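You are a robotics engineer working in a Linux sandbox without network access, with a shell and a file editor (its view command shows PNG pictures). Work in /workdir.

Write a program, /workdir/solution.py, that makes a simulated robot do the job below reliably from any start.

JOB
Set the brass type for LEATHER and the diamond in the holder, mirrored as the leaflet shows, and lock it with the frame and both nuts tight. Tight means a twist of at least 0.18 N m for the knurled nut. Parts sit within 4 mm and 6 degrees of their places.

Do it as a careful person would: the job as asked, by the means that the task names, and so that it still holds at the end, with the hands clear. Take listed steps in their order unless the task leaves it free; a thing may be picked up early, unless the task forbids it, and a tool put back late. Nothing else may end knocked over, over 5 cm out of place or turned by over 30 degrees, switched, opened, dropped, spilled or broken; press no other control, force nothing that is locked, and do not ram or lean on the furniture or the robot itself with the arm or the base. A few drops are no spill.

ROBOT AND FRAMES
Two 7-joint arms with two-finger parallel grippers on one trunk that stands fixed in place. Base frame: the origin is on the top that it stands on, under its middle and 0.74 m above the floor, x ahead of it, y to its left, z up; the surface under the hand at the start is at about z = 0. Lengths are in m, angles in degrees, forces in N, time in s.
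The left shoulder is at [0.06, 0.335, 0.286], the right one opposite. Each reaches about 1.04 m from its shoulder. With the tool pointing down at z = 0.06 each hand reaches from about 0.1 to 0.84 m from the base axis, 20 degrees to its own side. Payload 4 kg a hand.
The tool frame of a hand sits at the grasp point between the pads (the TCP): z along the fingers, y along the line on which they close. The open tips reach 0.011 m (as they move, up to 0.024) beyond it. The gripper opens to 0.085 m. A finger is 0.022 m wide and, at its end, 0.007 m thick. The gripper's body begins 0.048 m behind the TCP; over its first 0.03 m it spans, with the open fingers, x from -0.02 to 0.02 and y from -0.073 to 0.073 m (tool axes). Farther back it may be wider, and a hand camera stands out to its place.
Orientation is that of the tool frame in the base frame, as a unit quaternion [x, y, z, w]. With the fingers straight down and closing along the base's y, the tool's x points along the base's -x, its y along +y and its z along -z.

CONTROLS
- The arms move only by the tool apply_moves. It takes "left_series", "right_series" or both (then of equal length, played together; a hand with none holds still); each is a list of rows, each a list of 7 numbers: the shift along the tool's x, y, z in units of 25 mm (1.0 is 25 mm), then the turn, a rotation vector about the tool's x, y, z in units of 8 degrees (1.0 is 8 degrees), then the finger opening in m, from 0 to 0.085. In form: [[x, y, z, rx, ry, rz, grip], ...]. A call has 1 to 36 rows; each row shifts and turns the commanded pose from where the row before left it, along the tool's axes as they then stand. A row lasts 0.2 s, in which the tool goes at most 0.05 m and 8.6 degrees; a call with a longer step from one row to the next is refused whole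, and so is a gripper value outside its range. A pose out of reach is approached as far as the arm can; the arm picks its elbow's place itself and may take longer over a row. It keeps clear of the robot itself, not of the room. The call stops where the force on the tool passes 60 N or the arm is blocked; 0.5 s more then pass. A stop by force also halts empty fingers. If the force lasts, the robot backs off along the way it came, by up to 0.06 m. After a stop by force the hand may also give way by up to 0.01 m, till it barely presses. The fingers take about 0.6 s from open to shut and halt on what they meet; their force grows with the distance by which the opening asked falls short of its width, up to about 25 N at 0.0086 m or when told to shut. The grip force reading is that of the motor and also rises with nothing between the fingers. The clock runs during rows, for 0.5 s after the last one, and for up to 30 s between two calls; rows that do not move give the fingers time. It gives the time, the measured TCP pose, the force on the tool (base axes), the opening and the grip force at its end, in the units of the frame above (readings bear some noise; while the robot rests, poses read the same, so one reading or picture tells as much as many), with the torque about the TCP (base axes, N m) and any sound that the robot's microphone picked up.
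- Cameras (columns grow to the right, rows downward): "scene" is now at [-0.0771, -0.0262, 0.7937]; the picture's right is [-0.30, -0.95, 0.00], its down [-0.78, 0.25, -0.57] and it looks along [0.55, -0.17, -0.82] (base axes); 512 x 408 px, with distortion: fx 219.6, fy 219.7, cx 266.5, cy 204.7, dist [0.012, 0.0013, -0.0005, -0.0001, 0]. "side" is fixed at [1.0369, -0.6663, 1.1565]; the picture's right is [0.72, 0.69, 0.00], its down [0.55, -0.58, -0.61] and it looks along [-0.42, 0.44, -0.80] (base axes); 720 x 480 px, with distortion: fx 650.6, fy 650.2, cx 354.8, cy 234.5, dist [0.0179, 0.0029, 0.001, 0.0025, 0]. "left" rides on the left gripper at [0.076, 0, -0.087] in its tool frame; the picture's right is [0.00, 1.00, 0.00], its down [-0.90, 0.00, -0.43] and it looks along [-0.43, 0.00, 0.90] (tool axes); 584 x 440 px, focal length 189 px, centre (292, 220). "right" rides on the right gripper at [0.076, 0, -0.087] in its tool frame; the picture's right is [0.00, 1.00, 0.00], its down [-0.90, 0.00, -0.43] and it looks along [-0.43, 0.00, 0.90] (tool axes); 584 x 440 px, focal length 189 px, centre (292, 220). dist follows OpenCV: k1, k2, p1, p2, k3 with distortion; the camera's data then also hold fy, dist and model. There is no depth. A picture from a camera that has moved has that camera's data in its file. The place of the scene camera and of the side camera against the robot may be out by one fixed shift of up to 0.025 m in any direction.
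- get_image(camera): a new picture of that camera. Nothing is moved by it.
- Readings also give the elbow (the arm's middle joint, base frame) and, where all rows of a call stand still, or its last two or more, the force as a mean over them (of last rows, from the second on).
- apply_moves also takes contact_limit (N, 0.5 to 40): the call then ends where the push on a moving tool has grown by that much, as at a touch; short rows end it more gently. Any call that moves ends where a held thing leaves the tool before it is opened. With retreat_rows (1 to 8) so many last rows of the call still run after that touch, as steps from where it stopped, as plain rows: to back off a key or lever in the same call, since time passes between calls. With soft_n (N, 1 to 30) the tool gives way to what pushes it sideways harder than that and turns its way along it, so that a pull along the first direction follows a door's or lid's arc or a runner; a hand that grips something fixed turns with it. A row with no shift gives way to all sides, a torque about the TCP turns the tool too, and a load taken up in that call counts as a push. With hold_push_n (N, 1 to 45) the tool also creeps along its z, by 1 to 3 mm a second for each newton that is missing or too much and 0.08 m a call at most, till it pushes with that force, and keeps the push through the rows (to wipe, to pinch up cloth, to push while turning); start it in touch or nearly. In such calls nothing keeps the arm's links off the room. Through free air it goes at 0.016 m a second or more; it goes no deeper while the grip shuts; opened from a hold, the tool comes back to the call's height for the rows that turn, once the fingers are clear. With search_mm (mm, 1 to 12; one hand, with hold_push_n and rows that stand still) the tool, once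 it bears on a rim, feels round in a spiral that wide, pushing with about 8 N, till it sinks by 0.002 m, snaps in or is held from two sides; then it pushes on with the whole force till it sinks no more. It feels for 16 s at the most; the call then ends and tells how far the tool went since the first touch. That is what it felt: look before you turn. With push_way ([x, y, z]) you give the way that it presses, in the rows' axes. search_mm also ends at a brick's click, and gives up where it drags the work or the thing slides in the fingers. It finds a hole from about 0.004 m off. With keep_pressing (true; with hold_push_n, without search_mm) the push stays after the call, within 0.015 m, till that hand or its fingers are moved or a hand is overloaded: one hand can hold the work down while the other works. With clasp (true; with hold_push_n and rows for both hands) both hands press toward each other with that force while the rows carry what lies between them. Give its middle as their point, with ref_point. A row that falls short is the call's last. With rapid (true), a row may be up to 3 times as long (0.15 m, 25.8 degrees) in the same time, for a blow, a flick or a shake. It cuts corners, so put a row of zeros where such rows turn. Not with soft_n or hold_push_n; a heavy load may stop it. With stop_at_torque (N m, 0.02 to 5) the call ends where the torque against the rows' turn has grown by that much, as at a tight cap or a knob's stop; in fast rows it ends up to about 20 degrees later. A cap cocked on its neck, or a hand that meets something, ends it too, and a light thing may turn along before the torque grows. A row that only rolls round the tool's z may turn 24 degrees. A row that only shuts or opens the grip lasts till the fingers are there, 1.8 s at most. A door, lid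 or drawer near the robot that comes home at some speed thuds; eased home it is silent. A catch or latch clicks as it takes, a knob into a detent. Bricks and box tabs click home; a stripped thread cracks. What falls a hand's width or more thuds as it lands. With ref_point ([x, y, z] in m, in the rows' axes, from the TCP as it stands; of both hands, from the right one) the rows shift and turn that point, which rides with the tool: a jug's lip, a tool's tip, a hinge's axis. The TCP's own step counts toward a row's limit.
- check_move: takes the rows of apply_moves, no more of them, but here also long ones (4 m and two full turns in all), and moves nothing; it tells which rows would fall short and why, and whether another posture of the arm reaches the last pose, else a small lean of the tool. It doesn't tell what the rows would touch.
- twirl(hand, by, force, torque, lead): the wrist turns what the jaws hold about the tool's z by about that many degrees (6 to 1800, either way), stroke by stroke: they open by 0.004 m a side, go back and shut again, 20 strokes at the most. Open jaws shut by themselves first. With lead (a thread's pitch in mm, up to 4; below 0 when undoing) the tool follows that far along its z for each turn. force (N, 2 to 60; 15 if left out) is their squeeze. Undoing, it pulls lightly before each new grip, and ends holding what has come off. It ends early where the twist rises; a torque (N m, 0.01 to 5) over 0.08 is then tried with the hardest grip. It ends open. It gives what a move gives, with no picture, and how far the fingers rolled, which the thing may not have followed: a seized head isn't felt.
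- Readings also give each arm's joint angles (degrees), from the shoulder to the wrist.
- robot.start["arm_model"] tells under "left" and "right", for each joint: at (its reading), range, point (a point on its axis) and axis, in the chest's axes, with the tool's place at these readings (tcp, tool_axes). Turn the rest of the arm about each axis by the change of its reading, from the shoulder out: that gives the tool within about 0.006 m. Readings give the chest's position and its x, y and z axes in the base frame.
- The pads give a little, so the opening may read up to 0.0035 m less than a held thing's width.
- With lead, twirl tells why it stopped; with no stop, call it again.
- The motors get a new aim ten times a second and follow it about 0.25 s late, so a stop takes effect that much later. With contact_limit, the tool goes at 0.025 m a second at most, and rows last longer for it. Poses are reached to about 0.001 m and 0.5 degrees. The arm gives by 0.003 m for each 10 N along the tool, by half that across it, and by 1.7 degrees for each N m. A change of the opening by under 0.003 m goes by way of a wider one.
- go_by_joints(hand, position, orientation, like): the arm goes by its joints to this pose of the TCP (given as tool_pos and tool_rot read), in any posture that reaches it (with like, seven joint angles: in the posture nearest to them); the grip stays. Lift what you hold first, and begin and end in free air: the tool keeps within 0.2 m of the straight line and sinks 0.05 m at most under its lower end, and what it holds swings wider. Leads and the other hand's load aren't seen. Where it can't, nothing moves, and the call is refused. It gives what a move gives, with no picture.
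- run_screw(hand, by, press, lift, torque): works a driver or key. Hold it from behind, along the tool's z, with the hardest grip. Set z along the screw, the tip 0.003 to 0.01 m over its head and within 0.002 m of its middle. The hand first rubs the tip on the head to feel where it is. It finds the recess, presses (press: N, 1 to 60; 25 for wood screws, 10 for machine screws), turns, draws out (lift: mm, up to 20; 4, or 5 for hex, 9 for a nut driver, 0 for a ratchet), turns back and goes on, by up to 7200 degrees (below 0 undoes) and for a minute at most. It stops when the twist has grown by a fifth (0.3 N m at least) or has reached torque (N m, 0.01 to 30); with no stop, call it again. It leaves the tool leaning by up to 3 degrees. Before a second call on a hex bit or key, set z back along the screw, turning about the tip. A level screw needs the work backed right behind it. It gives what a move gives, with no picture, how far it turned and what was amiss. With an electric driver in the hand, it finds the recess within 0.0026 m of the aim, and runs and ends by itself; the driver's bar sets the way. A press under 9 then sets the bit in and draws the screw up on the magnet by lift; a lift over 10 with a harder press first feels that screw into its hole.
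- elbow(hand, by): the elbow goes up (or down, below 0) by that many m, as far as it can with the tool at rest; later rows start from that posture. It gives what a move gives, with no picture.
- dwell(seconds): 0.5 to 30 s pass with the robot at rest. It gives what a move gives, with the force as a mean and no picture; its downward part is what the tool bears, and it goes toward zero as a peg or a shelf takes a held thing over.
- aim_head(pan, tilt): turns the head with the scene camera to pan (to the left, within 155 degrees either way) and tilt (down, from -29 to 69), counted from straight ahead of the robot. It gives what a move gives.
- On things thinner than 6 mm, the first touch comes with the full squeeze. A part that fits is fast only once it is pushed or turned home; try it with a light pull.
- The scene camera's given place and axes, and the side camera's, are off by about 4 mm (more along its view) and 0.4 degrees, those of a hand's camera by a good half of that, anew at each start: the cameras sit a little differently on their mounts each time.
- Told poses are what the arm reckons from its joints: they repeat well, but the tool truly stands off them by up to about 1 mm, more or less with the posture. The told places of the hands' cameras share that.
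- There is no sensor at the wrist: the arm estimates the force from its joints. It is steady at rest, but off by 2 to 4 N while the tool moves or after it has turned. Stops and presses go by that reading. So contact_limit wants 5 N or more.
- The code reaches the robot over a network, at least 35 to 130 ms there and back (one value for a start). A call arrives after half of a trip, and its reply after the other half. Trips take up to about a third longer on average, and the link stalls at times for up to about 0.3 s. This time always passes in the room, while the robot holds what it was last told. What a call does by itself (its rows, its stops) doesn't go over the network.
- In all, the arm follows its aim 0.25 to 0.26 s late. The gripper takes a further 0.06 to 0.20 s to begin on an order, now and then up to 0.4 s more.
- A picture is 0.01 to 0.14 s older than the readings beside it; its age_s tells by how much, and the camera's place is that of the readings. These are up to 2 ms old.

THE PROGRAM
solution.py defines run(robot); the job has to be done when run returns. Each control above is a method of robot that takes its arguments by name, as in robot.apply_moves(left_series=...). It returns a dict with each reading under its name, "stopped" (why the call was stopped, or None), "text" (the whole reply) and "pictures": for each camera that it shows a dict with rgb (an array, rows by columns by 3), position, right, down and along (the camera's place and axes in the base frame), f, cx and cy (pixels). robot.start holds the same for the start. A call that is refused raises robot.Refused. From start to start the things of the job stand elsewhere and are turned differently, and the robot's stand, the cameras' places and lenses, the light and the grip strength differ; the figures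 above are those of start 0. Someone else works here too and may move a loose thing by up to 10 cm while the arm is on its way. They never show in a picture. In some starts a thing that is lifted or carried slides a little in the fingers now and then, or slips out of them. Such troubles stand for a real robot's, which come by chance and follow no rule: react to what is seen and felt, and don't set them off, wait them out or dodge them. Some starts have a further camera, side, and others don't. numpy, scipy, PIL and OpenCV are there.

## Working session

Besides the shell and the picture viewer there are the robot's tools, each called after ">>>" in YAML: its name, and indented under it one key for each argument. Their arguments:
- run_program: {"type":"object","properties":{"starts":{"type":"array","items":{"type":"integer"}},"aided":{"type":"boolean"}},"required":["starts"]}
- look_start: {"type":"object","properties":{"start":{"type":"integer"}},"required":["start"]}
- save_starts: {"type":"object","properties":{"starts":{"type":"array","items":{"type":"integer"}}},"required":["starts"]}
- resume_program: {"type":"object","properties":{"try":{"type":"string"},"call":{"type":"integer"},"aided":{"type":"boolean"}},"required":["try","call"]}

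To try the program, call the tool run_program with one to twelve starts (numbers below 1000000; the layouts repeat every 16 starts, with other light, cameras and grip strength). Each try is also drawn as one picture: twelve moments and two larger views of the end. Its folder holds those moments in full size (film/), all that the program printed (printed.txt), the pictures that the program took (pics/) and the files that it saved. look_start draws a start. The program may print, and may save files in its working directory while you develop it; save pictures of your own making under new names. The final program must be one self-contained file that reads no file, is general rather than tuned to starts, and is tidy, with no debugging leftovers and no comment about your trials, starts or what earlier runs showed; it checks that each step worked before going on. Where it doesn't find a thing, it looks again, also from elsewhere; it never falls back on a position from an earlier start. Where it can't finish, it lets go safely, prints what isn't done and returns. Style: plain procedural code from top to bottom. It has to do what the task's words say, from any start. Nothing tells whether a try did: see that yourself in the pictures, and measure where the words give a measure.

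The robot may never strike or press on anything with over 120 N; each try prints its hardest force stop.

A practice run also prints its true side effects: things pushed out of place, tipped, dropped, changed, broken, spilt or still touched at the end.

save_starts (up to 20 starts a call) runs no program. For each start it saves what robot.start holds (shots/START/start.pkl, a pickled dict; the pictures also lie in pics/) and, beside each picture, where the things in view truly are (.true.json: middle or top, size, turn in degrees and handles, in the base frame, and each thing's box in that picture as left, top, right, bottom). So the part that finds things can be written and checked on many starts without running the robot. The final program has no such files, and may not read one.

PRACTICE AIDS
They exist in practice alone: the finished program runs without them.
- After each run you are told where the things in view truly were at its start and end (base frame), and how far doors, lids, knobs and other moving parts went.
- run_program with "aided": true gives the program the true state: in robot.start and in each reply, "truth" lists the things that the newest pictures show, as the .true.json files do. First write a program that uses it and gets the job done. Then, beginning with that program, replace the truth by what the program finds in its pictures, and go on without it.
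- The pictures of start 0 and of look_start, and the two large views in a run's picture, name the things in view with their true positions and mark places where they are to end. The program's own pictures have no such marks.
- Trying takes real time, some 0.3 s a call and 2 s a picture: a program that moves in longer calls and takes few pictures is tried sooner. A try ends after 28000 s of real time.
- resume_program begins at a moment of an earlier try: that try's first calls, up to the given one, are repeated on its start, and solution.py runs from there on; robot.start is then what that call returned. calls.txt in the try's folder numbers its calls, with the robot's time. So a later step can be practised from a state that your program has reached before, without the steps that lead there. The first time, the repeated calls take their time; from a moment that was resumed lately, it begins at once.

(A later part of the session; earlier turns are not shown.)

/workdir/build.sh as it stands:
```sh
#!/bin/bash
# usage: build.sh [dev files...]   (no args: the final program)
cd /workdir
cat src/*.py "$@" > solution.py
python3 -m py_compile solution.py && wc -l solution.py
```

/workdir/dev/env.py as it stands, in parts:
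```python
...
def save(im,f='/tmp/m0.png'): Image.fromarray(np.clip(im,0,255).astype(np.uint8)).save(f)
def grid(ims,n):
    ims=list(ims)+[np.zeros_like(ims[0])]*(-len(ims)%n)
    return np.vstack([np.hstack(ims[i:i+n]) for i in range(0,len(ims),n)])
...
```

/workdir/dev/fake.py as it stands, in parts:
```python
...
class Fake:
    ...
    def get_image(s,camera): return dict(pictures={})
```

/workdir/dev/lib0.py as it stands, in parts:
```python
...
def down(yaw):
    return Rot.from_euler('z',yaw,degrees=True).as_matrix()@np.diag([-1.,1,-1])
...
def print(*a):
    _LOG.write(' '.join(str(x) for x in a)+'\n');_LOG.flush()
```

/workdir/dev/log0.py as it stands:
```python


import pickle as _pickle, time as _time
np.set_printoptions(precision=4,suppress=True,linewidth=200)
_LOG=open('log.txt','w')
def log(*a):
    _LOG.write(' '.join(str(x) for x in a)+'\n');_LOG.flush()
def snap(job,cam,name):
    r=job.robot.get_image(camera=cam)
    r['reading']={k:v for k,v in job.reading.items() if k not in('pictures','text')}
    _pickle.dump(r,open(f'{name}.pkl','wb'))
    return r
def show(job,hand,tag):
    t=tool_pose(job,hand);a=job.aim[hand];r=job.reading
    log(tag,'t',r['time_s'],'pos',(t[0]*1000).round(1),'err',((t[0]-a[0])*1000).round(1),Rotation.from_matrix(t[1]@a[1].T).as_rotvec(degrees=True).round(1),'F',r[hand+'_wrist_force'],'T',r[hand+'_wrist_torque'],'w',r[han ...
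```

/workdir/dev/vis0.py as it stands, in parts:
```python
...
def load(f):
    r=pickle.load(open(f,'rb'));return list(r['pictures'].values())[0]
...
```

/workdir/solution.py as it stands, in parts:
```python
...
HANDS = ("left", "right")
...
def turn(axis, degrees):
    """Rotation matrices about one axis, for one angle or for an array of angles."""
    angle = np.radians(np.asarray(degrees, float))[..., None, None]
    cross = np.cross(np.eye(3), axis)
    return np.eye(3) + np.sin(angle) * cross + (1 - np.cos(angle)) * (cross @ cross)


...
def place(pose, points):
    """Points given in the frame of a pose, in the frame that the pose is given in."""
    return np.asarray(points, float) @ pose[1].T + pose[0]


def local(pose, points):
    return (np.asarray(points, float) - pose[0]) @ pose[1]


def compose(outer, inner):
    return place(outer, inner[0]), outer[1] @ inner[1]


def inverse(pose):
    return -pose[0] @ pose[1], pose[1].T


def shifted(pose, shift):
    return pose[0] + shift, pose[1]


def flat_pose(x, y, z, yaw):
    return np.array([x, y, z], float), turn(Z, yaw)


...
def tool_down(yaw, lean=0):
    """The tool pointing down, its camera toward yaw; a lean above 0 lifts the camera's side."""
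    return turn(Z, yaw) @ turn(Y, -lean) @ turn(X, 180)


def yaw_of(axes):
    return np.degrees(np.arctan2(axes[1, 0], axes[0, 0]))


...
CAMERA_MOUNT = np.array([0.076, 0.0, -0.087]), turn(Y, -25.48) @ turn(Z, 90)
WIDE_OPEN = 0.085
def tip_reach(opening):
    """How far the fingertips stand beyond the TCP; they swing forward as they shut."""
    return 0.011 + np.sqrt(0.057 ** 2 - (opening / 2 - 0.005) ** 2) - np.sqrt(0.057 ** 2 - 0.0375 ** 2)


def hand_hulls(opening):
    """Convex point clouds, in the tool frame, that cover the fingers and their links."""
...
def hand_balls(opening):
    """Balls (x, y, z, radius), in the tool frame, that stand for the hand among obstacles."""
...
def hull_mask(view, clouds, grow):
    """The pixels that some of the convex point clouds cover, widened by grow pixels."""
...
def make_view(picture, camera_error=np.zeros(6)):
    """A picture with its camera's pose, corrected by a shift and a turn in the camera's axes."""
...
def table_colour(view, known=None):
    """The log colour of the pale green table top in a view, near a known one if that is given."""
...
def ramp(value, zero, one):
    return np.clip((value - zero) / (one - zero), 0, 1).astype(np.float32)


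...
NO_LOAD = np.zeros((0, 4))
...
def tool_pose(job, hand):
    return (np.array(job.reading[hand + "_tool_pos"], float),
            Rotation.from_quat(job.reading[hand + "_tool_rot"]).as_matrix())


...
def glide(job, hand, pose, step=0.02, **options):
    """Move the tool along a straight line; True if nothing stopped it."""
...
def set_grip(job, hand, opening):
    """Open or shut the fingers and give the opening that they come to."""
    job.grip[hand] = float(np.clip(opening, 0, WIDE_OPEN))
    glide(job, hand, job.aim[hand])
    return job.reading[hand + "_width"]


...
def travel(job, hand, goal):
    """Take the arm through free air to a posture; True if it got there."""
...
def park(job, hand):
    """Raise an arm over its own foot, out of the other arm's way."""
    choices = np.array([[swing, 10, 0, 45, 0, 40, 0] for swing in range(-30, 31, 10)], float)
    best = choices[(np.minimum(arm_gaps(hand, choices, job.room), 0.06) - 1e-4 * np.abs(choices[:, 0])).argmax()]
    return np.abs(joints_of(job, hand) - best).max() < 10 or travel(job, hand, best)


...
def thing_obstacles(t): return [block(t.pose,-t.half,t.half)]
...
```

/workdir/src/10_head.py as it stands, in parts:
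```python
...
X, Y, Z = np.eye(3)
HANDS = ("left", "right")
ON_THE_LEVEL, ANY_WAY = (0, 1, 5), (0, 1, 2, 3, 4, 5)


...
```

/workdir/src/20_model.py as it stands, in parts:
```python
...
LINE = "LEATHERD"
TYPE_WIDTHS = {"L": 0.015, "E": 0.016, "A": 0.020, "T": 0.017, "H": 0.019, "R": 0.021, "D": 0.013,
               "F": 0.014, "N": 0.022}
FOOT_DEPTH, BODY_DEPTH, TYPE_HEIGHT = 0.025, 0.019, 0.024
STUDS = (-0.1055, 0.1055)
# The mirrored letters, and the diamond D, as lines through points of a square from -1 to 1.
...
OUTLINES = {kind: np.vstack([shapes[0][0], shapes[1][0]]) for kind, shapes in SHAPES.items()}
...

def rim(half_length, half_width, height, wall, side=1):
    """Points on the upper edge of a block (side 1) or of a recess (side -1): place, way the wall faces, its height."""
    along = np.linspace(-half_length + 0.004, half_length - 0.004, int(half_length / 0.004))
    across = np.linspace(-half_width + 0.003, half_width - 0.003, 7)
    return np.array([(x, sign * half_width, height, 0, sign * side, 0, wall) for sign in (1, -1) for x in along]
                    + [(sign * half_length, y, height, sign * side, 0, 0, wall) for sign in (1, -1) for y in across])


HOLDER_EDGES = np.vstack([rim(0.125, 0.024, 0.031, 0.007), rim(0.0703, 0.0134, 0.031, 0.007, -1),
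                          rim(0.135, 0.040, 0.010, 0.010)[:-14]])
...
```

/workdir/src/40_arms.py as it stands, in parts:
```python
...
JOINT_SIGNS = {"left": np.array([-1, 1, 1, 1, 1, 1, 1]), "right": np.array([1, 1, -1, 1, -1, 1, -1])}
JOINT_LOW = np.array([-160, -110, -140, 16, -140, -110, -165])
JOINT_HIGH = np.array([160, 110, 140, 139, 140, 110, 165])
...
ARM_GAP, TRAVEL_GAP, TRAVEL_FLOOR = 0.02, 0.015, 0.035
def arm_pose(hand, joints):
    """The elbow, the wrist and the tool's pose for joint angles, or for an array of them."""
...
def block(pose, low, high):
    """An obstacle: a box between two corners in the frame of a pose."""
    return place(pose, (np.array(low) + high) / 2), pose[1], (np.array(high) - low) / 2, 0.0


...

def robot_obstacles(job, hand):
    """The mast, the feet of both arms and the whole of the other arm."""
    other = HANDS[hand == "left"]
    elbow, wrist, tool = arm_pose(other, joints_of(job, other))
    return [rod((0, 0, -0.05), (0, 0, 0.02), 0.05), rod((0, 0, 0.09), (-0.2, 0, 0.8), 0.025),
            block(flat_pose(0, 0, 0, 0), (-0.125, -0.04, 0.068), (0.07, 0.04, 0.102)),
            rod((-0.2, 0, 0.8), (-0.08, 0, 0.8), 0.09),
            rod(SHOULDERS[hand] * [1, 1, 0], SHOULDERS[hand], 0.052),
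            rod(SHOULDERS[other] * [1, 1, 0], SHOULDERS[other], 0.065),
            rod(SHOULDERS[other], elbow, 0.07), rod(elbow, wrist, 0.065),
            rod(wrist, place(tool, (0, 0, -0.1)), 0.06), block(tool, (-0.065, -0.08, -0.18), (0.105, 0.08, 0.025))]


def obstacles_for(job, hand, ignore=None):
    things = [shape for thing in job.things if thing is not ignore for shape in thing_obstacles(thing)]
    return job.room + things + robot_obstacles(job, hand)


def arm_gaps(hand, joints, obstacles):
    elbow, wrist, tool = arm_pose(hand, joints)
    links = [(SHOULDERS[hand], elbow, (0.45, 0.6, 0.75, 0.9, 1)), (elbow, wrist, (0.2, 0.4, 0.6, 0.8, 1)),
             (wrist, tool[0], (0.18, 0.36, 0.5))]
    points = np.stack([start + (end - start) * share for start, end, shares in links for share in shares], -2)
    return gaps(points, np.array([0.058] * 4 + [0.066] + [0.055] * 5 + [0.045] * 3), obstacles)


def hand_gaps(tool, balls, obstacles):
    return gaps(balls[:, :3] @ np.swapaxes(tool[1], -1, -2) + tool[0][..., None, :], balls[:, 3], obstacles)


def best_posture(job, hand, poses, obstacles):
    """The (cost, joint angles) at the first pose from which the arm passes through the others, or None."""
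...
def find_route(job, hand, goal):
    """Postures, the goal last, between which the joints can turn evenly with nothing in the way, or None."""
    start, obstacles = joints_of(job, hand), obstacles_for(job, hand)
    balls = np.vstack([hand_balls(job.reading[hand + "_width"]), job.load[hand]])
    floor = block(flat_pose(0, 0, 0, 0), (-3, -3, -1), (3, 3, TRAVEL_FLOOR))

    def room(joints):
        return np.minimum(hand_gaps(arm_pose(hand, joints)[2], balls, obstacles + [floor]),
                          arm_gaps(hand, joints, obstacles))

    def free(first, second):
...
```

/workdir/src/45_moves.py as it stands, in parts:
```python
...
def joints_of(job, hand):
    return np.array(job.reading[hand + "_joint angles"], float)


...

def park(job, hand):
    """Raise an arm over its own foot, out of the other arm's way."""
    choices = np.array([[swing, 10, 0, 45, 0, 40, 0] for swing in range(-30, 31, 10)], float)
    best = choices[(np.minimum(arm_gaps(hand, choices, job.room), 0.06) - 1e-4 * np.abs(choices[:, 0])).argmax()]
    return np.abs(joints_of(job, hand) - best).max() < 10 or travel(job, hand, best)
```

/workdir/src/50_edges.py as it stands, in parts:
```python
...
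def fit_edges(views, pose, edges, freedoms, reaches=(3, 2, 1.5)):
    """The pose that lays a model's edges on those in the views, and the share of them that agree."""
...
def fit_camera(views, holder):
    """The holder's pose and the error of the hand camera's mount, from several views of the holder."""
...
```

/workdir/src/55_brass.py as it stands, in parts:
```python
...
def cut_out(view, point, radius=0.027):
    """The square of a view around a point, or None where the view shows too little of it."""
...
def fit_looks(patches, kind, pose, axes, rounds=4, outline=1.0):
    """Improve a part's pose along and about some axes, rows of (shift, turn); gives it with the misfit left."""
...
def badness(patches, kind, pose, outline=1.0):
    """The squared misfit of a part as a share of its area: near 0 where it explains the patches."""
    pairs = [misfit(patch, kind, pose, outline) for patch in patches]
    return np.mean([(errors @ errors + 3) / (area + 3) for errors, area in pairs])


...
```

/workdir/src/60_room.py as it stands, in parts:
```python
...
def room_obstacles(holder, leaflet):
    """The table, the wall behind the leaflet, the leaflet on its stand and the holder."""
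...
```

```bash
cd /workdir; python3 - <<'E'
s=open('src/40_arms.py').read()
s=s.replace('''    things = [shape for thing in job.things if thing is not ignore for shape in thing_obstacles(thing)]
    return job.room + things + robot_obstacles(job, hand)''','''    parts = [block(part.pose, OUTLINES[part.kind].min(0), OUTLINES[part.kind].max(0))
             for part in job.parts if part is not ignore and not part.held]
    return job.room + parts + robot_obstacles(job, hand)''')
open('src/40_arms.py','w').write(s)
s=open('src/20_model.py').read()
s=s.replace('''def rim(half_length''','''def seats():
    """Each part in the order of setting, with its pose in the holder's frame: the line runs toward -x."""
    widths = np.array([TYPE_WIDTHS[letter] for letter in LINE])
    middles = SLOT_END - np.cumsum(widths + 0.0003) + widths / 2
    middles[-1] += 0.0006
    return ([(letter, flat_pose(x, 0, 0.036, 0)) for letter, x in zip(LINE, middles)]
            + [("frame", flat_pose(0, 0, 0.0335, 0))] + [("nut", flat_pose(x, 0, 0.0475, 0)) for x in STUDS])


def rim(half_length''').replace("STUDS = (-0.1055, 0.1055)","SLOT_END, STUDS = 0.0703, (-0.1055, 0.1055)").replace("rim(0.0703,","rim(SLOT_END,")
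open('src/20_model.py','w').write(s)
E
cat > src/70_grasps.py <<'E'


# ---------------------------------------------------------------- choosing how to take a part and where to put it

HOVER, PAD_HALF, FINGER_PLAY = 0.055, 0.011, 0.018
GRIP_MIDDLES = {"nut": 0.0055 * Z, "frame": 0 * Z}


def is_upright(part):
    return (abs(part.pose[1][2, 2]) if part.kind == "frame" else part.pose[1][2, 2]) > 0.95


def make_grasp(part, axes, ends, turned=None):
    """The grasp of a part by a tool with given axes: the pads go as deep as its floors and neighbours let them.

    Ends are further (direction, distance) pairs in the part's frame; turned is how it will stand when put down.
    """
    inner, outline = part.pose[1].T @ axes, OUTLINES[part.kind]
    width = np.ptp(outline @ inner[:, 1])
    ends = list(ends)
    if part.kind in TYPE_WIDTHS and abs(inner[1, 1]) > 0.9:
        width = BODY_DEPTH
        ends.append((-Z, 0.0035))
    for stance in [part.pose[1]] + ([] if turned is None else [turned]):
        spare = 0.002 if part.kind != "frame" else -0.003 if part.pose[0][2] > part.floor + 0.01 else 0.0007
        ends.append((-stance[2], (outline @ -stance[2]).max() - spare))
    tips = GRIP_MIDDLES.get(part.kind, 0.003 * Z) + 0.009 * inner[:, 2]
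    for direction, distance in ends:
        tips = tips - direction * max(tips @ direction + PAD_HALF * abs(inner[:, 0] @ direction) - distance, 0)
    tool = tips - tip_reach(width) * inner[:, 2], inner
    return SimpleNamespace(hold=inverse(tool), width=width, opening=np.ptp(outline @ inner[:, 1]) + FINGER_PLAY, turned=turned)


def closing_yaws(part):
    """The tool's yaws at which the pads lie against a part's faces."""
    axes = part.pose[1]
    if abs(axes[2, 2]) < 0.7:
        return np.degrees(np.arctan2(axes[1, 2], axes[0, 2])) + np.array([0, 180])
    return yaw_of(axes) + np.arange(0, 360, {"nut": 15, "frame": 180}.get(part.kind, 90))


def setting_grasps(part):
    """Grasps, each with its cost, with which an upright part can go straight to its seat."""
    if not is_upright(part):
        return []
    if part.kind == "nut":
        return [(0, make_grasp(part, tool_down(yaw), [(-Z, 0)])) for yaw in closing_yaws(part)]
    if part.kind == "frame":
        return [(abs(lean) / 40 + (side / 5) ** 2, make_grasp(part, turn(Z, yaw) @ turn(X, side) @ tool_down(0, lean), []))
                for yaw in closing_yaws(part) for lean in (0, -15, 15, 25, 35, 42, 50) for side in (0, 4, -4, 8, -8)]
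    ends = [(-Z, 0.001), (X, TYPE_WIDTHS[part.kind] / 2 - 0.001)]
    return [(0, make_grasp(part, tool_down(yaw), ends)) for yaw in closing_yaws(part)[::2]]


def turning_grasps(part):
    """Grasps with which a part that is not upright is turned toward upright, about the line between the pads."""
    grasps = []
    for yaw, (lean, later) in itertools.product(closing_yaws(part), [(60, -30), (-30, 60), (66, -24), (-24, 66),
                                                                     (52, -26), (-26, 52)]):
        step = 90 * np.sign(later - lean)
        stance = turn(Z, yaw) @ turn(Y, -step) @ turn(Z, -yaw) @ part.pose[1]
        if stance[2, 2] > part.pose[1][2, 2] + 0.5:
            turned = tool_down(yaw, later) @ tool_down(yaw, lean).T @ part.pose[1]
            grasps.append((abs(step + lean - later) / 10, make_grasp(part, tool_down(yaw, lean), [], turned)))
    return grasps


def moving_grasps(part):
    """Grasps with which a part is only moved to a handier place."""
    return [(abs(lean) / 30 + abs(side) / 5, make_grasp(part, turn(Z, yaw) @ turn(X, side) @ tool_down(0, lean), []))
            for yaw in closing_yaws(part) for lean in (0, 15, -15, -25, 30, 40, 50, 60) for side in (0, 10, -10)]


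def tool_for(pose, hold):
    return compose(pose, inverse(hold))


def reach_for(job, hand, tool, opening, obstacles, rise=HOVER):
    """The (cost, joint angles) from which the open hand goes straight down to a pose, or None."""
    way = tool[0] + np.outer([0, 0.2, 0.5, 1], rise * Z), tool[1]
    gap = hand_gaps(way, hand_balls(opening), obstacles[1:]).min()
    if gap < 0.001 or place(tool, hand_balls(opening)[:, :3])[:, 2].min() < 0 or hand_gaps(tool, hand_balls(opening)[-5:], obstacles) < 0.004:
        return None
    found = best_posture(job, hand, [shifted(tool, rise * Z), tool], obstacles)
    return found and (found[0] + 1.5 * ramp(gap, 0.008, 0.001), found[1])


def takeable(job, part, grasps):
    """Those of the grasps that some hand can make: (cost, hand, grasp, joint angles above it), the best first."""
    found = []
    for hand in HANDS:
        obstacles = obstacles_for(job, hand, part)
        for cost, grasp in grasps:
            reach = reach_for(job, hand, tool_for(part.pose, grasp.hold), grasp.opening, obstacles)
            if reach:
                found.append((cost + reach[0] + 3 * (hand != job.main), hand, grasp, reach[1]))
    return sorted(found, key=lambda choice: choice[0])
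E
cat > dev/x0.py <<'E'
def kind_of(n):
    return n.split()[1].upper() if n.startswith('letter') else {'diamond type':'D','knurled nut':'nut','locking frame':'frame'}.get(n,n)
def look(job,hand,name=None,width=None):
    r=job.robot.get_image(camera=hand);job.n+=1
    r['reading']={k:v for k,v in job.reading.items() if k not in('pictures','text')};r['err']=job.camera_error[hand]
    _pickle.dump(r,open(f'v{job.n:03d}_{name}.pkl','wb'))
    view=make_view(r['pictures'][hand],job.camera_error[hand]);view['tool']=compose(view['told'],inverse(CAMERA_MOUNT))
    view['free']=~hull_mask(view,[place(view['tool'],h) for h in hand_hulls(width or job.reading[hand+'_width'])],2)
    view['table']=table_colour(view,table_colour(view));view['truth']=r.get('truth',[])
    return view
def setup(robot):
    job=SimpleNamespace(robot=robot,reading=robot.start,aim={},grip={h:0.085 for h in HANDS},load={h:NO_LOAD for h in HANDS},parts=[],main='right',n=0,camera_error={'right':np.array([2.21,.71,-1.65,-0.025,.225,.04]),'left':np.zeros(6)})
    for h in HANDS: job.aim[h]=tool_pose(job,h)
    job.holder=flat_pose(0.5002,-0.0421,0,-0.24)
    job.leaflet=compose(flat_pose(0.618,0.264,0,-7),flat_pose(0,-0.0965,0,0))
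    job.room=room_obstacles(job.holder,job.leaflet)+[block(flat_pose(.2,-.012,0,0),(-.11,-.095,0),(.11,.095,.009)),block(flat_pose(.83,-.085,0,98),(-.12,-.11,0),(.12,.10,.009))]
    for t in robot.start.get('truth',[]):
        k=kind_of(t['name'])
        if k in OUTLINES: job.parts.append(SimpleNamespace(kind=k,pose=flat_pose(*t['centre'],t['yaw']),held=False,set=False,floor=min(t['foot_top_z'][0],.009)))
    return job
def rel(a,b):
    d=compose(inverse(a),b);return np.r_[d[0]*1000,Rotation.from_matrix(d[1]).as_rotvec(degrees=True)].round(2)
E
cat > dev/e6.py <<'E'
def in_hand(view,part,hold):
    pose=compose(view['tool'],hold);patch=cut_out(view,pose[0]);A=view['tool'][1].T
    axes=np.zeros((4,6));axes[:3,:3]=A;axes[3,3:]=A[1]
    pose=fit_looks([patch],part.kind,pose,axes,rounds=6)
    return compose(inverse(view['tool']),pose),badness([patch],part.kind,pose)
def pick(job,part,tag):
    for attempt in range(3):
        cost,H,g,q=takeable(job,part,setting_grasps(part))[0]
        set_grip(job,H,g.opening);travel(job,H,q)
        v=look(job,H,tag+'_hover')
        t=min([t for t in v['truth'] if kind_of(t['name'])==part.kind],key=lambda t:np.linalg.norm(t['centre']-part.pose[0]))
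        if np.linalg.norm(t['centre']-part.pose[0])<0.004: break
        part.pose=flat_pose(*t['centre'],t['yaw']);part.floor=t['foot_top_z'][0];log('moved')
    T=job.aim[H];glide(job,H,shifted(T,-0.06*T[1][:,0]));v2=look(job,H,tag+'_top')
    old=part.pose;part.pose=fit_looks([cut_out(v,old[0]),cut_out(v2,old[0])],part.kind,old,SLIDING[:2] if part.kind=='nut' else SLIDING,rounds=6);log(tag,'seen',rel(old,part.pose),'hold',rel(flat_pose(0,0,0,0),g.hold))
    T=tool_for(part.pose,g.hold);glide(job,H,shifted(T,0.04*Z));glide(job,H,shifted(T,0.02*Z));glide(job,H,T,step=0.005,contact_limit=8);show(job,H,'at')
    set_grip(job,H,0);show(job,H,'shut');part.held=True
    v=look(job,H,tag+'_shut',g.width);h0=compose(inverse(v['tool']),part.pose);h,b=in_hand(v,part,g.hold);log('hold by pre-fit',rel(g.hold,h0),'seen',rel(g.hold,h),b)
    glide(job,H,shifted(T,0.07*Z));v=look(job,H,tag+'_lifted',g.width);h,b=in_hand(v,part,g.hold);log('lifted',rel(g.hold,h),b)
    return H,g
def run(robot):
    job=setup(robot);park(job,'left')
    for i,(kind,seat) in enumerate(seats()[:8]):
        part=[p for p in job.parts if p.kind==kind and not p.set][0];tag=f'{kind}{i}'
        H,g=pick(job,part,tag)
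        goal=compose(job.holder,seat);T=tool_for(goal,g.hold)
        q=best_posture(job,H,[shifted(T,HOVER*Z),T],obstacles_for(job,H))[1];travel(job,H,q)
        back=-0.003*job.holder[1][:,0]
        glide(job,H,shifted(T,back+0.03*Z));v=look(job,H,tag+'_high',g.width);h,b=in_hand(v,part,g.hold);log('high',rel(g.hold,h),b)
        glide(job,H,shifted(T,back+0.010*Z),step=0.005,contact_limit=6);glide(job,H,shifted(T,0.010*Z),step=0.003,contact_limit=6);show(job,H,'over')
        v=look(job,H,tag+'_over',g.width);h,b=in_hand(v,part,g.hold)
        v['free']&=~hull_mask(v,[place(compose(v['tool'],h),OUTLINES[kind])]+[place(p.pose,OUTLINES[p.kind]) for p in job.parts if p.set],2)
        hs,share=fit_edges([v],job.holder,HOLDER_EDGES,ON_THE_LEVEL);log('over',rel(g.hold,h),b,'holder',rel(job.holder,hs),share,'part in holder',rel(compose(hs,seat),compose(v['tool'],h)))
        dy=local(goal,compose(hs,seat)[0])[1]-local(g.hold,h[0])[1]
        T=shifted(T,dy*job.holder[1][:,1])
        ok=glide(job,H,shifted(T,-0.003*Z),step=0.002,contact_limit=6);show(job,H,f'down dy {dy*1000:.2f}');log('depth',(tool_pose(job,H)[0]-T[0])*1000)
        v=look(job,H,tag+'_in',g.width)
        set_grip(job,H,g.width+0.008);glide(job,H,shifted(T,HOVER*Z));part.held=False;part.set=True;part.pose=goal
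        v=look(job,H,tag+'_after');log('truth',[(t['centre'],t['yaw'],t['tilt']) for t in v['truth'] if abs(t['centre'][1]+.042)<.01 and abs(t['centre'][0]-.5)<.08][-1:])
    log('end',job.reading['time_s'])
E
./build.sh dev/log0.py dev/x0.py dev/e6.py; cd dev; cat > t5.py <<'E'
import os
src=open('/workdir/solution.py').read()
from fake import Fake,time
os.chdir('/tmp/fk');exec(compile(src,'solution.py','exec'))
job=setup(Fake(0));park(job,'left')
for p in job.parts:
    t=time.time();c=takeable(job,p,setting_grasps(p))
    print(p.kind,len(c),[(round(x[0],1),x[1],x[3].round()) for x in c[:1]],c and (inverse(c[0][2].hold)[0]*1000).round(1),round(time.time()-t,2))
E
python3 t5.py
```

```text
974 solution.py
L 4 [(np.float64(1.2), 'right', array([43., 44., -0., 83.,  0., 53., 21.]))] [-4.5 -0.  22.8] 0.02
E 2 [(np.float64(4.3), 'left', array([72., 60., -0., 49.,  0., 72., 42.]))] [-4.   0.  22.8] 0.02
A 4 [(np.float64(1.1), 'right', array([ 75.,  27.,  -0., 116.,   0.,  37.,  99.]))] [-2.  -0.  22.8] 0.02
T 2 [(np.float64(0.7), 'right', array([ 20.,  34.,   0., 105.,  -0.,  41., 136.]))] [-3.5  0.  22.8] 0.01
H 2 [(np.float64(0.8), 'right', array([ 16.,  38., -16.,  98.,  14.,  46., 135.]))] [-2.5 -0.  22.8] 0.02
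E 2 [(np.float64(1.1), 'right', array([72., 43.,  0., 86.,  0., 52., 58.]))] [-4.  -0.  22.8] 0.01
R 4 [(np.float64(2.9), 'right', array([ 20.,  25., -23., 127.,  18.,  32., 126.]))] [-1.5  0.  22.8] 0.02
D 4 [(np.float64(1.3), 'right', array([53., 44., -0., 84.,  0., 52.,  8.]))] [-5.5  0.  22.8] 0.02
frame 3 [(np.float64(8.9), 'left', array([ 15.,  80.,  -0.,  22., -51.,  62.,  88.]))] [ 9.6  0.6 16.7] 0.31
nut 24 [(np.float64(3.5), 'left', array([25., 60.,  0., 47., -0., 73., 44.]))] [-0.  -0.  23.5] 0.16
nut 0 [] [] 0.1
N 4 [(np.float64(3.5), 'right', array([ 30.,  25., -48., 133.,  34.,  35.,  75.]))] [-1.  -0.  22.8] 0.02
```

```bash
cd /workdir; python3 - <<'E'
s=open('src/40_arms.py').read()
s=s.replace('''def robot_obstacles(job, hand):
    """The mast, the feet of both arms and the whole of the other arm."""
    other = HANDS[hand == "left"]
    elbow, wrist, tool = arm_pose(other, joints_of(job, other))''','''def robot_obstacles(hand, other_joints):
    """The mast, the feet of both arms and the whole of the other arm."""
    other = OTHER[hand]
    elbow, wrist, tool = arm_pose(other, other_joints)''')
s=s.replace('''def obstacles_for(job, hand, ignore=None):
''','''def obstacles_for(job, hand, ignore=None, other_joints=None):
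    """All that is in the way of an arm, the table first; the other arm counts as parked unless it is given."""
''').replace("robot_obstacles(job, hand)\n","robot_obstacles(hand, job.parking[OTHER[hand]] if other_joints is None else other_joints)\n")
s=s.replace("start, obstacles = joints_of(job, hand), obstacles_for(job, hand)","start, obstacles = joints_of(job, hand), obstacles_for(job, hand, None, joints_of(job, OTHER[hand]))")
s=s.replace("JOINT_LOW = np.array([-160, -110, -140, 16,","JOINT_LOW = np.array([-160, -110, -140, 14,")
open('src/40_arms.py','w').write(s)
s=open('src/10_head.py').read()
s=s.replace('''HANDS = ("left", "right")
''','''HANDS = ("left", "right")
OTHER = {"left": "right", "right": "left"}
''')
open('src/10_head.py','w').write(s)
s=open('src/45_moves.py').read()
a=s.index("def park(")
s=s[:a]+'''def parking_posture(hand, room):
    """The arm raised over its own foot, out of the other arm's way."""
    choices = np.array([[swing, 10, 0, 45, 0, 40, 0] for swing in range(-30, 31, 10)], float)
    return choices[(np.minimum(arm_gaps(hand, choices, room), 0.045) - 1e-4 * np.abs(choices[:, 0])).argmax()]


def park(job, hand):
    return np.abs(joints_of(job, hand) - job.parking[hand]).max() < 10 or travel(job, hand, job.parking[hand])


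def go(job, hand, joints):
    """Park the other arm and take this one to a posture; True if both got there."""
    return park(job, OTHER[hand]) and travel(job, hand, joints)


def go_to_best(job, hand, choices):
    """Take the hand to the cheapest of some (cost, pose) in free air that it can reach; True if it did."""
    obstacles, balls, found = obstacles_for(job, hand), hand_balls(job.grip[hand]), []
    for cost, pose in choices:
        if hand_gaps(pose, balls, obstacles) > TRAVEL_GAP and place(pose, balls[:, :3])[:, 2].min() > TRAVEL_FLOOR + 0.012:
            posture = best_posture(job, hand, [pose], obstacles)
            found += [(cost + posture[0], posture[1])] if posture else []
    return any(go(job, hand, joints) for _, joints in sorted(found, key=lambda pair: pair[0])[:3])
'''
open('src/45_moves.py','w').write(s)
s=open('dev/x0.py').read()
s=s.replace("    for t in robot.start.get","    job.parking={h:parking_posture(h,job.room) for h in HANDS}\n    for t in robot.start.get")
s+='''
def calibrate(job,hand):
    views=[];set_grip(job,hand,WIDE_OPEN);job.camera_error[hand]=np.zeros(6)
    for yaw,along in ((90,0.06),(90,-0.06),(0,0.05),(-90,0)):
        choices=[]
        for skew in (0,-20,20):
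            R=job.holder[1]@tool_down(yaw+skew)
            choices.append((abs(skew)/20,(place(job.holder,(along,0,0.185))-R@(CAMERA_MOUNT[0]-0.015*X),R)))
        if go_to_best(job,hand,choices): views.append(look(job,hand,'cal'))
    h,e,q=fit_camera(views,job.holder);log('calib',hand,len(views),rel(job.holder,h),e,q,job.reading['time_s'])
    job.camera_error[hand]=e;return h
'''
open('dev/x0.py','w').write(s)
s=open('dev/e6.py').read()
s=s.replace("set_grip(job,H,g.opening);travel(job,H,q)","go(job,H,q);set_grip(job,H,g.opening)").replace("job=setup(robot);park(job,'left')","job=setup(robot);calibrate(job,'left');calibrate(job,'right')")
open('dev/e6.py','w').write(s)
E
./build.sh dev/log0.py dev/x0.py dev/e6.py
```

```text
1006 solution.py
```

>>> run_program:
  starts: [0]
  aided: true

```text
start 0: the program ran to its end; ended at 275 s after 212 calls; force stops 0; side effects: none; picture: runs/010_start0/film.png
truly, at the start (base frame, m): letter l type middle [0.457, 0.032, 0.012], turned -116.0 degrees; letter e type middle [0.267, -0.296, 0.012], turned -114.0 degrees; letter a type middle [0.164, 0.033, 0.021], turned -6.0 degrees; letter t type middle [0.472, -0.179, 0.012], turned 156.0 degrees; letter h type middle [0.49, -0.122, 0.012], turned -7.0 degrees; letter e type middle [0.228, 0.167, 0.012], turned -50.0 degrees; letter r type middle [0.316, -0.138, 0.012], turned -178.0 degrees; diamond type middle [0.389, 0.099, 0.012], turned 61.0 degrees; locking frame middle [0.806, -0.092, 0.024], turned 98.0 degrees; knurled nut middle [0.665, 0.058, 0.012], turned 111.0 degrees; knurled nut middle [0.903, 0.013, 0.021], turned 6.0 degrees; leaflet middle [0.618, 0.264, 0.133], turned -7.0 degrees; type board middle [0.2, -0.012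, 0.005], turned 0.0 degrees; letter n type middle [0.174, -0.074, 0.021], turned -2.0 degrees
truly, at the end (base frame, m): letter l type middle [0.562, -0.042, 0.036], turned 0.0 degrees; letter e type middle [0.547, -0.043, 0.036], turned 0.0 degrees; letter a type middle [0.529, -0.042, 0.036], turned 0.0 degrees; letter t type middle [0.509, -0.042, 0.036], turned 0.0 degrees; letter h type middle [0.491, -0.042, 0.036], turned 0.0 degrees; letter e type middle [0.474, -0.042, 0.036], turned 0.0 degrees; letter r type middle [0.455, -0.042, 0.036], turned 0.0 degrees; diamond type middle [0.437, -0.042, 0.036], turned 0.0 degrees; locking frame middle [0.806, -0.092, 0.024], turned 98.0 degrees; knurled nut middle [0.665, 0.058, 0.012], turned 111.0 degrees; knurled nut middle [0.903, 0.013, 0.021], turned 6.0 degrees; type board middle [0.2, -0.012, 0.005], turned 0.0 degrees; letter n type middle [0.174, -0.074, 0.021], turned -2.0 degrees; letter f type middle [0.122, -0.012, 0.021], turned 5.0 degrees; leaflet middle [0.618, 0.264, 0.133], turned -7.0 degrees; frame rest middle [0.846, -0.086, 0.011], turned 8.0 degrees
```

```bash
cd /workdir
grep -v "^at \|^shut\|^truth" runs/010_start0/log.txt | sed 's/  */ /g; s/\([0-9]\.[0-9][0-9][0-9]\)[0-9]*/\1/g; s/stop stopped in row.*/STOP/' | cut -c1-250; grep "^shut" runs/010_start0/log.txt | head -3 | cut -c1-200; tail -2 runs/010_start0/calls.txt | cut -c1-200
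```

```text
calib left 4 [ 0.32 -0.14 0. 0. 0. 0.25] [ 1.739 -0.219 -1.026 0.079 0.150 0.217] 0.963 36.7
calib right 4 [ 0.05 -0.04 0. 0. 0. 0.28] [ 1.823 0.634 -1.678 -0.035 0.39 -0.191] 0.996 60.1
L0 seen [-0.62 0.48 0. 0. 0. 0.22] hold [ 4.5 -0. 22.83 -180. -0. 0. ]
hold by pre-fit [ 0.34 0.34 -0.04 -0.07 -0.05 0.25] seen [-1.63 -0.18 -2.33 -0. 2.17 -0. ] 0.017
lifted [-4.03 -0.26 -6.16 0. 1.71 0. ] 0.015
high [-5.15 -0.14 -7.01 0. 3.42 -0. ] 0.029
over t 82.1 pos [558.6 -42.7 68.9] err [ 0.4 -0.4 0.1] [-0.2 -0.1 -0.1] F [-0.1, -0.1, -0.8] T [-0.13, -0.01, -0.1] w 0.018 24.9 stop None
over [-1.46 -0.06 -1.37 0. 3.43 -0. ] 0.042 holder [ 0.17 -0.29 0. 0. 0. 0.28] 1.0 part in holder [-1.33 -0.14 8.77 -0.19 3.48 -0.49]
down dy 0.07 t 84.4 pos [557.8 -41.8 59.1] err [0. 0. 0.] [0. 0. 0.] F [-0.5, -0.4, -0.3] T [0.22, 0.19, 0.07] w 0.018 25.3 STOP
depth [-0.399 0.468 0.267]
E1 seen [0.04 0.93 0. 0. 0. 0.74] hold [ 4. -0. 22.83 -180. 0. 0. ]
hold by pre-fit [-0.12 -1.16 0.27 0.18 0.03 -0.14] seen [-0.9 0.16 0.09 0. 3.41 0. ] 0.040
lifted [-3.67 0.32 -4.27 0. 1.52 -0. ] 0.037
high [-4.57 0.27 -4.58 0. 2.97 -0. ] 0.063
over t 114.1 pos [542.8 -42. 68.9] err [-0.1 0.3 0.1] [ 0. 0.1 -0.1] F [-2.0, -0.6, 0.0] T [0.15, -0.27, 0.0] w 0.018 24.7 stop None
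over [-9.62 0.33 -8.87 0. 13.09 -0. ] 0.303 holder [0.41 0.01 0. 0. 0. 0.22] 0.982 part in holder [-9.5 -0.06 0.72 -0.03 13.32 -0.38]
down dy -0.14 t 115.7 pos [542.9 -42.3 64.8] err [0. 0. 0.] [0. 0. 0.] F [0.6, 1.1, 0.1] T [-0.13, 0.13, -0.07] w 0.018 24.6 STOP
depth [0.001 0.120 5.967]
A2 seen [-0.02 0.21 0. 0. 0. 0.55] hold [ 2. -0. 22.83 -180. 0. 0. ]
hold by pre-fit [-0.02 -0.57 -0.38 0.01 -0.08 -0.02] seen [-0.07 -0.04 -0.15 0. 0.71 0. ] 0.028
lifted [-0.3 -0.05 -0.43 0. 0.37 -0. ] 0.092
high [-2.63 -0.21 -3.02 0. 3.29 -0. ] 0.053
over t 143.1 pos [526.7 -42. 68.5] err [ 0.1 0.2 -0.3] [-0.2 -0.1 0.1] F [-0.5, -0.4, -2.4] T [-0.1, -0.1, -0.14] w 0.019 24.7 stop None
over [-6.45 -0.28 -7.44 0. 5.64 -0. ] 0.309 holder [0.04 0.07 0. 0. 0. 0.29] 1.0 part in holder [-6.55 0.27 2.47 -0.17 5.68 -0.14]
down dy 0.50 t 145.4 pos [526.7 -41.9 58.9] err [0. 0. 0.] [0. 0. 0.] F [0.7, 1.2, 0.4] T [-0.29, 0.09, 0.04] w 0.019 25.0 STOP
depth [ 0.098 -0.188 0.067]
T3 seen [ 0.17 -0.48 0. 0. 0. -0.15] hold [ -3.5 -0. 22.83 -0. 180. 0. ]
hold by pre-fit [-0.29 0.11 -0.35 -0.08 0.06 -0.09] seen [ 1.18 0.11 -1.8 -0. 0.15 0. ] 0.018
lifted [ 1.15 0.19 -1.92 -0. 0.65 -0. ] 0.020
high [ 1.22 0.06 -1.08 0. -2.67 -0. ] 0.084
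over t 171.2 pos [506.4 -42.3 68. ] err [ 0.1 -0.2 -0.8] [-0.1 -0.1 -0.1] F [-1.2, -0.1, -1.3] T [-0.01, -0.43, 0.12] w 0.019 24.6 stop None
over [ 1.09 0.1 -1.16 0. -1.61 -0. ] 0.114 holder [-0.36 0.13 0. 0. 0. 0.31] 1.0 part in holder [ 1.84 0.22 7.9 -0.12 -1.6 -0.36]
down dy 0.08 t 173.4 pos [506.5 -41.9 58.9] err [0. 0. 0.] [0. 0. 0.] F [-0.1, 0.0, 2.9] T [0.18, 0.15, -0.18] w 0.019 24.7 STOP
depth [0.199 0.144 0.067]
H4 seen [0.27 0.07 0. 0. 0. 0.7 ] hold [ -2.5 -0. 22.83 -0. -180. -0. ]
hold by pre-fit [-0.27 -0.77 0.41 0.07 -0.21 -0.03] seen [ 0.05 0.13 0.58 -0. -1.7 -0. ] 0.018
lifted [ 0.91 -0.04 -0.35 -0. -1.7 0. ] 0.014
high [ 1.25 -0.03 0.22 -0. -4.9 -0. ] 0.113
over t 190.6 pos [489.4 -41.9 68.7] err [ 0.4 0.2 -0.1] [ 0.1 -0. -0.1] F [0.1, 0.6, -1.2] T [-0.31, 0.05, -0.3] w 0.019 24.7 stop None
over [ 0.57 -0.05 0.68 -0. -3.68 -0. ] 0.116 holder [ 0.21 -0.01 0. 0. 0. 0.27] 1.0 part in holder [ 0.85 0.36 10.8 0.12 -3.58 -0.36]
down dy 0.00 t 192.9 pos [488.9 -41.9 58.9] err [0. 0. 0.] [0. 0. 0.] F [-0.5, -1.3, 1.1] T [0.29, -0.1, 0.1] w 0.019 25.0 STOP
depth [-0.100 0.152 0.067]
E5 seen [0.78 1.13 0. 0. 0. 0.22] hold [ -4. -0. 22.83 -0. -180. -0. ]
hold by pre-fit [ 0.24 0.23 -0.29 0.12 0.02 0.04] seen [ 0.04 -0.07 0.35 -0. -0.09 0. ] 0.021
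lifted [-0.5 0.01 2.31 -0. -3.83 0. ] 0.018
high [ 0.9 0.05 0.86 -0. -5.13 -0. ] 0.078
over t 217.5 pos [469.8 -41.8 68.3] err [ 0.1 0.2 -0.5] [-0.1 0.2 -0.2] F [-0.7, -0.1, -0.5] T [0.25, -0.24, -0.13] w 0.018 24.8 stop None
over [ 0.11 -0.04 1.33 -0. -3.4 -0. ] 0.102 holder [0.18 0.04 0. 0. 0. 0.28] 0.970 part in holder [-0.05 0.37 10.67 -0.09 -3.1 -0.49]
down dy -0.05 t 219.8 pos [469.8 -41.8 59.4] err [0. 0. 0.] [0. 0. 0.] F [-1.2, 0.5, 0.0] T [-0.21, 0.13, 0.06] w 0.018 24.7 STOP
depth [0.099 0.218 0.567]
R6 seen [-0.24 -0.13 0. 0. 0. -0.29] hold [ 1.5 -0. 22.83 -180. -0. 0. ]
hold by pre-fit [ 0.26 0.31 -0.22 0.06 0.04 -0.03] seen [-1.34 0.31 -1.54 0. 0.54 -0. ] 0.023
lifted [-1.15 0.34 -1.18 0. 0.68 -0. ] 0.030
high [-4.41 0.41 -5.68 0. 1.65 -0. ] 0.039
over t 246.3 pos [453.2 -41.5 69. ] err [-0.2 0.4 0.2] [0. 0.1 0. ] F [0.4, 0.0, -1.1] T [-0.17, -0.14, 0.01] w 0.018 25.1 stop None
over [-3.68 0.32 -3.37 -0. 5.28 -0. ] 0.321 holder [-0.3 -0.06 0. 0. 0. 0.28] 1.0 part in holder [-3.42 1. 6.91 -0.04 5.51 -0.18]
down dy -0.60 t 248.7 pos [453.5 -42.5 58.9] err [0. 0. 0.] [0. 0. 0.] F [1.5, -1.4, -0.1] T [0.19, 0.27, 0.11] w 0.018 24.9 STOP
depth [0.102 0.006 0.067]
D7 seen [ 0.36 -0.48 0. 0. 0. 1.19] hold [ 5.5 -0. 22.83 -180. -0. 0. ]
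hold by pre-fit [-0.23 -0.49 -0.46 0.07 -0.07 -0.19] seen [-4.3 0.2 -5.91 -0. -2.45 -0. ] 0.029
lifted [-4.75 0.24 -5.84 -0. 0.36 -0. ] 0.034
high [-3.91 0.04 -4.14 0. 2.85 -0. ] 0.112
over t 269.8 pos [432.9 -41.8 68.5] err [ 0.2 0. -0.3] [-0.2 0.1 0.2] F [0.3, 0.0, -0.6] T [-0.02, 0.12, -0.16] w 0.019 25.1 stop None
over [-4.65 0.05 -4.62 0. 4.6 -0. ] 0.395 holder [-1.66 0.26 0. 0. 0. 0.28] 1.0 part in holder [-2.98 0.41 5.17 -0.19 4.85 -0.02]
down dy -0.09 t 271.9 pos [433. -41.9 59.2] err [0.3 0. 3.4] [-0.3 0. 0.2] F [-0.8, -1.1, 5.0] T [-0.04, -0.03, 0.0] w 0.019 25.4 stop None
depth [0.299 0.003 0.367]
end 274.7
shut t 71.0 pos [459.4  36.6  35.2] err [-0.3  0.2  0.4] [ 0.  -0.3 -0.2] F [-0.7, 0.2, 0.4] T [-0.31, -0.02, 0.08] w 0.0189 24.9 stop None
shut t 104.6 pos [ 269.8 -292.9   35. ] err [ 0.4 -0.2  0.2] [0.  0.2 0.2] F [0.2, 2.3, 0.6] T [-0.49, -0.06, -0.13] w 0.0189 24.8 stop None
shut t 135.1 pos [162.1  33.7  44.1] err [0.1 0.3 0.3] [ 0.  -0.   0.1] F [-0.6, 0.9, 0.4] T [-0.04, -0.08, -0.37] w 0.0192 25.3 stop None
211 274.7 s apply_moves
212 274.7 s get_image
```

```bash
cd /workdir/dev; ls ../runs/010_start0/*.pkl | wc -l; cat >> env.py <<'E'
def rview(f,width=None):
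    r=pickle.load(open(f,'rb'));k,p=list(r['pictures'].items())[0];v=make_view(p,r['err']);v['reading']=r['reading'];v['truth']=r.get('truth');v['hand']=k
    v['tool']=compose(v['told'],inverse(CAMERA_MOUNT))
    v['free']=~hull_mask(v,[place(v['tool'],c) for c in hand_hulls(width or r['reading'][k+'_width'])],2)
    v['table']=table_colour(v,table_colour(v));return v
def crop(v,x0=252,x1=332,y0=215,y1=305,k=3): return cv2.resize(v['rgb'][y0:y1,x0:x1][::-1,::-1],None,fx=k,fy=k,interpolation=cv2.INTER_CUBIC)
E
cat > t1.py <<'E'
from env import *
ims=[]
for tag in ('L0','E1','H4','D7'):
    for n in ('shut','lifted','high','over','in','after'):
        ims.append(crop(rview(glob.glob(f'../runs/010_start0/v*_{tag}_{n}.pkl')[0]),y0=205 if n!='after' else 160,y1=295 if n!='after' else 250))
save(grid(ims,6))
E
python3 t1.py
```

```text
72
```

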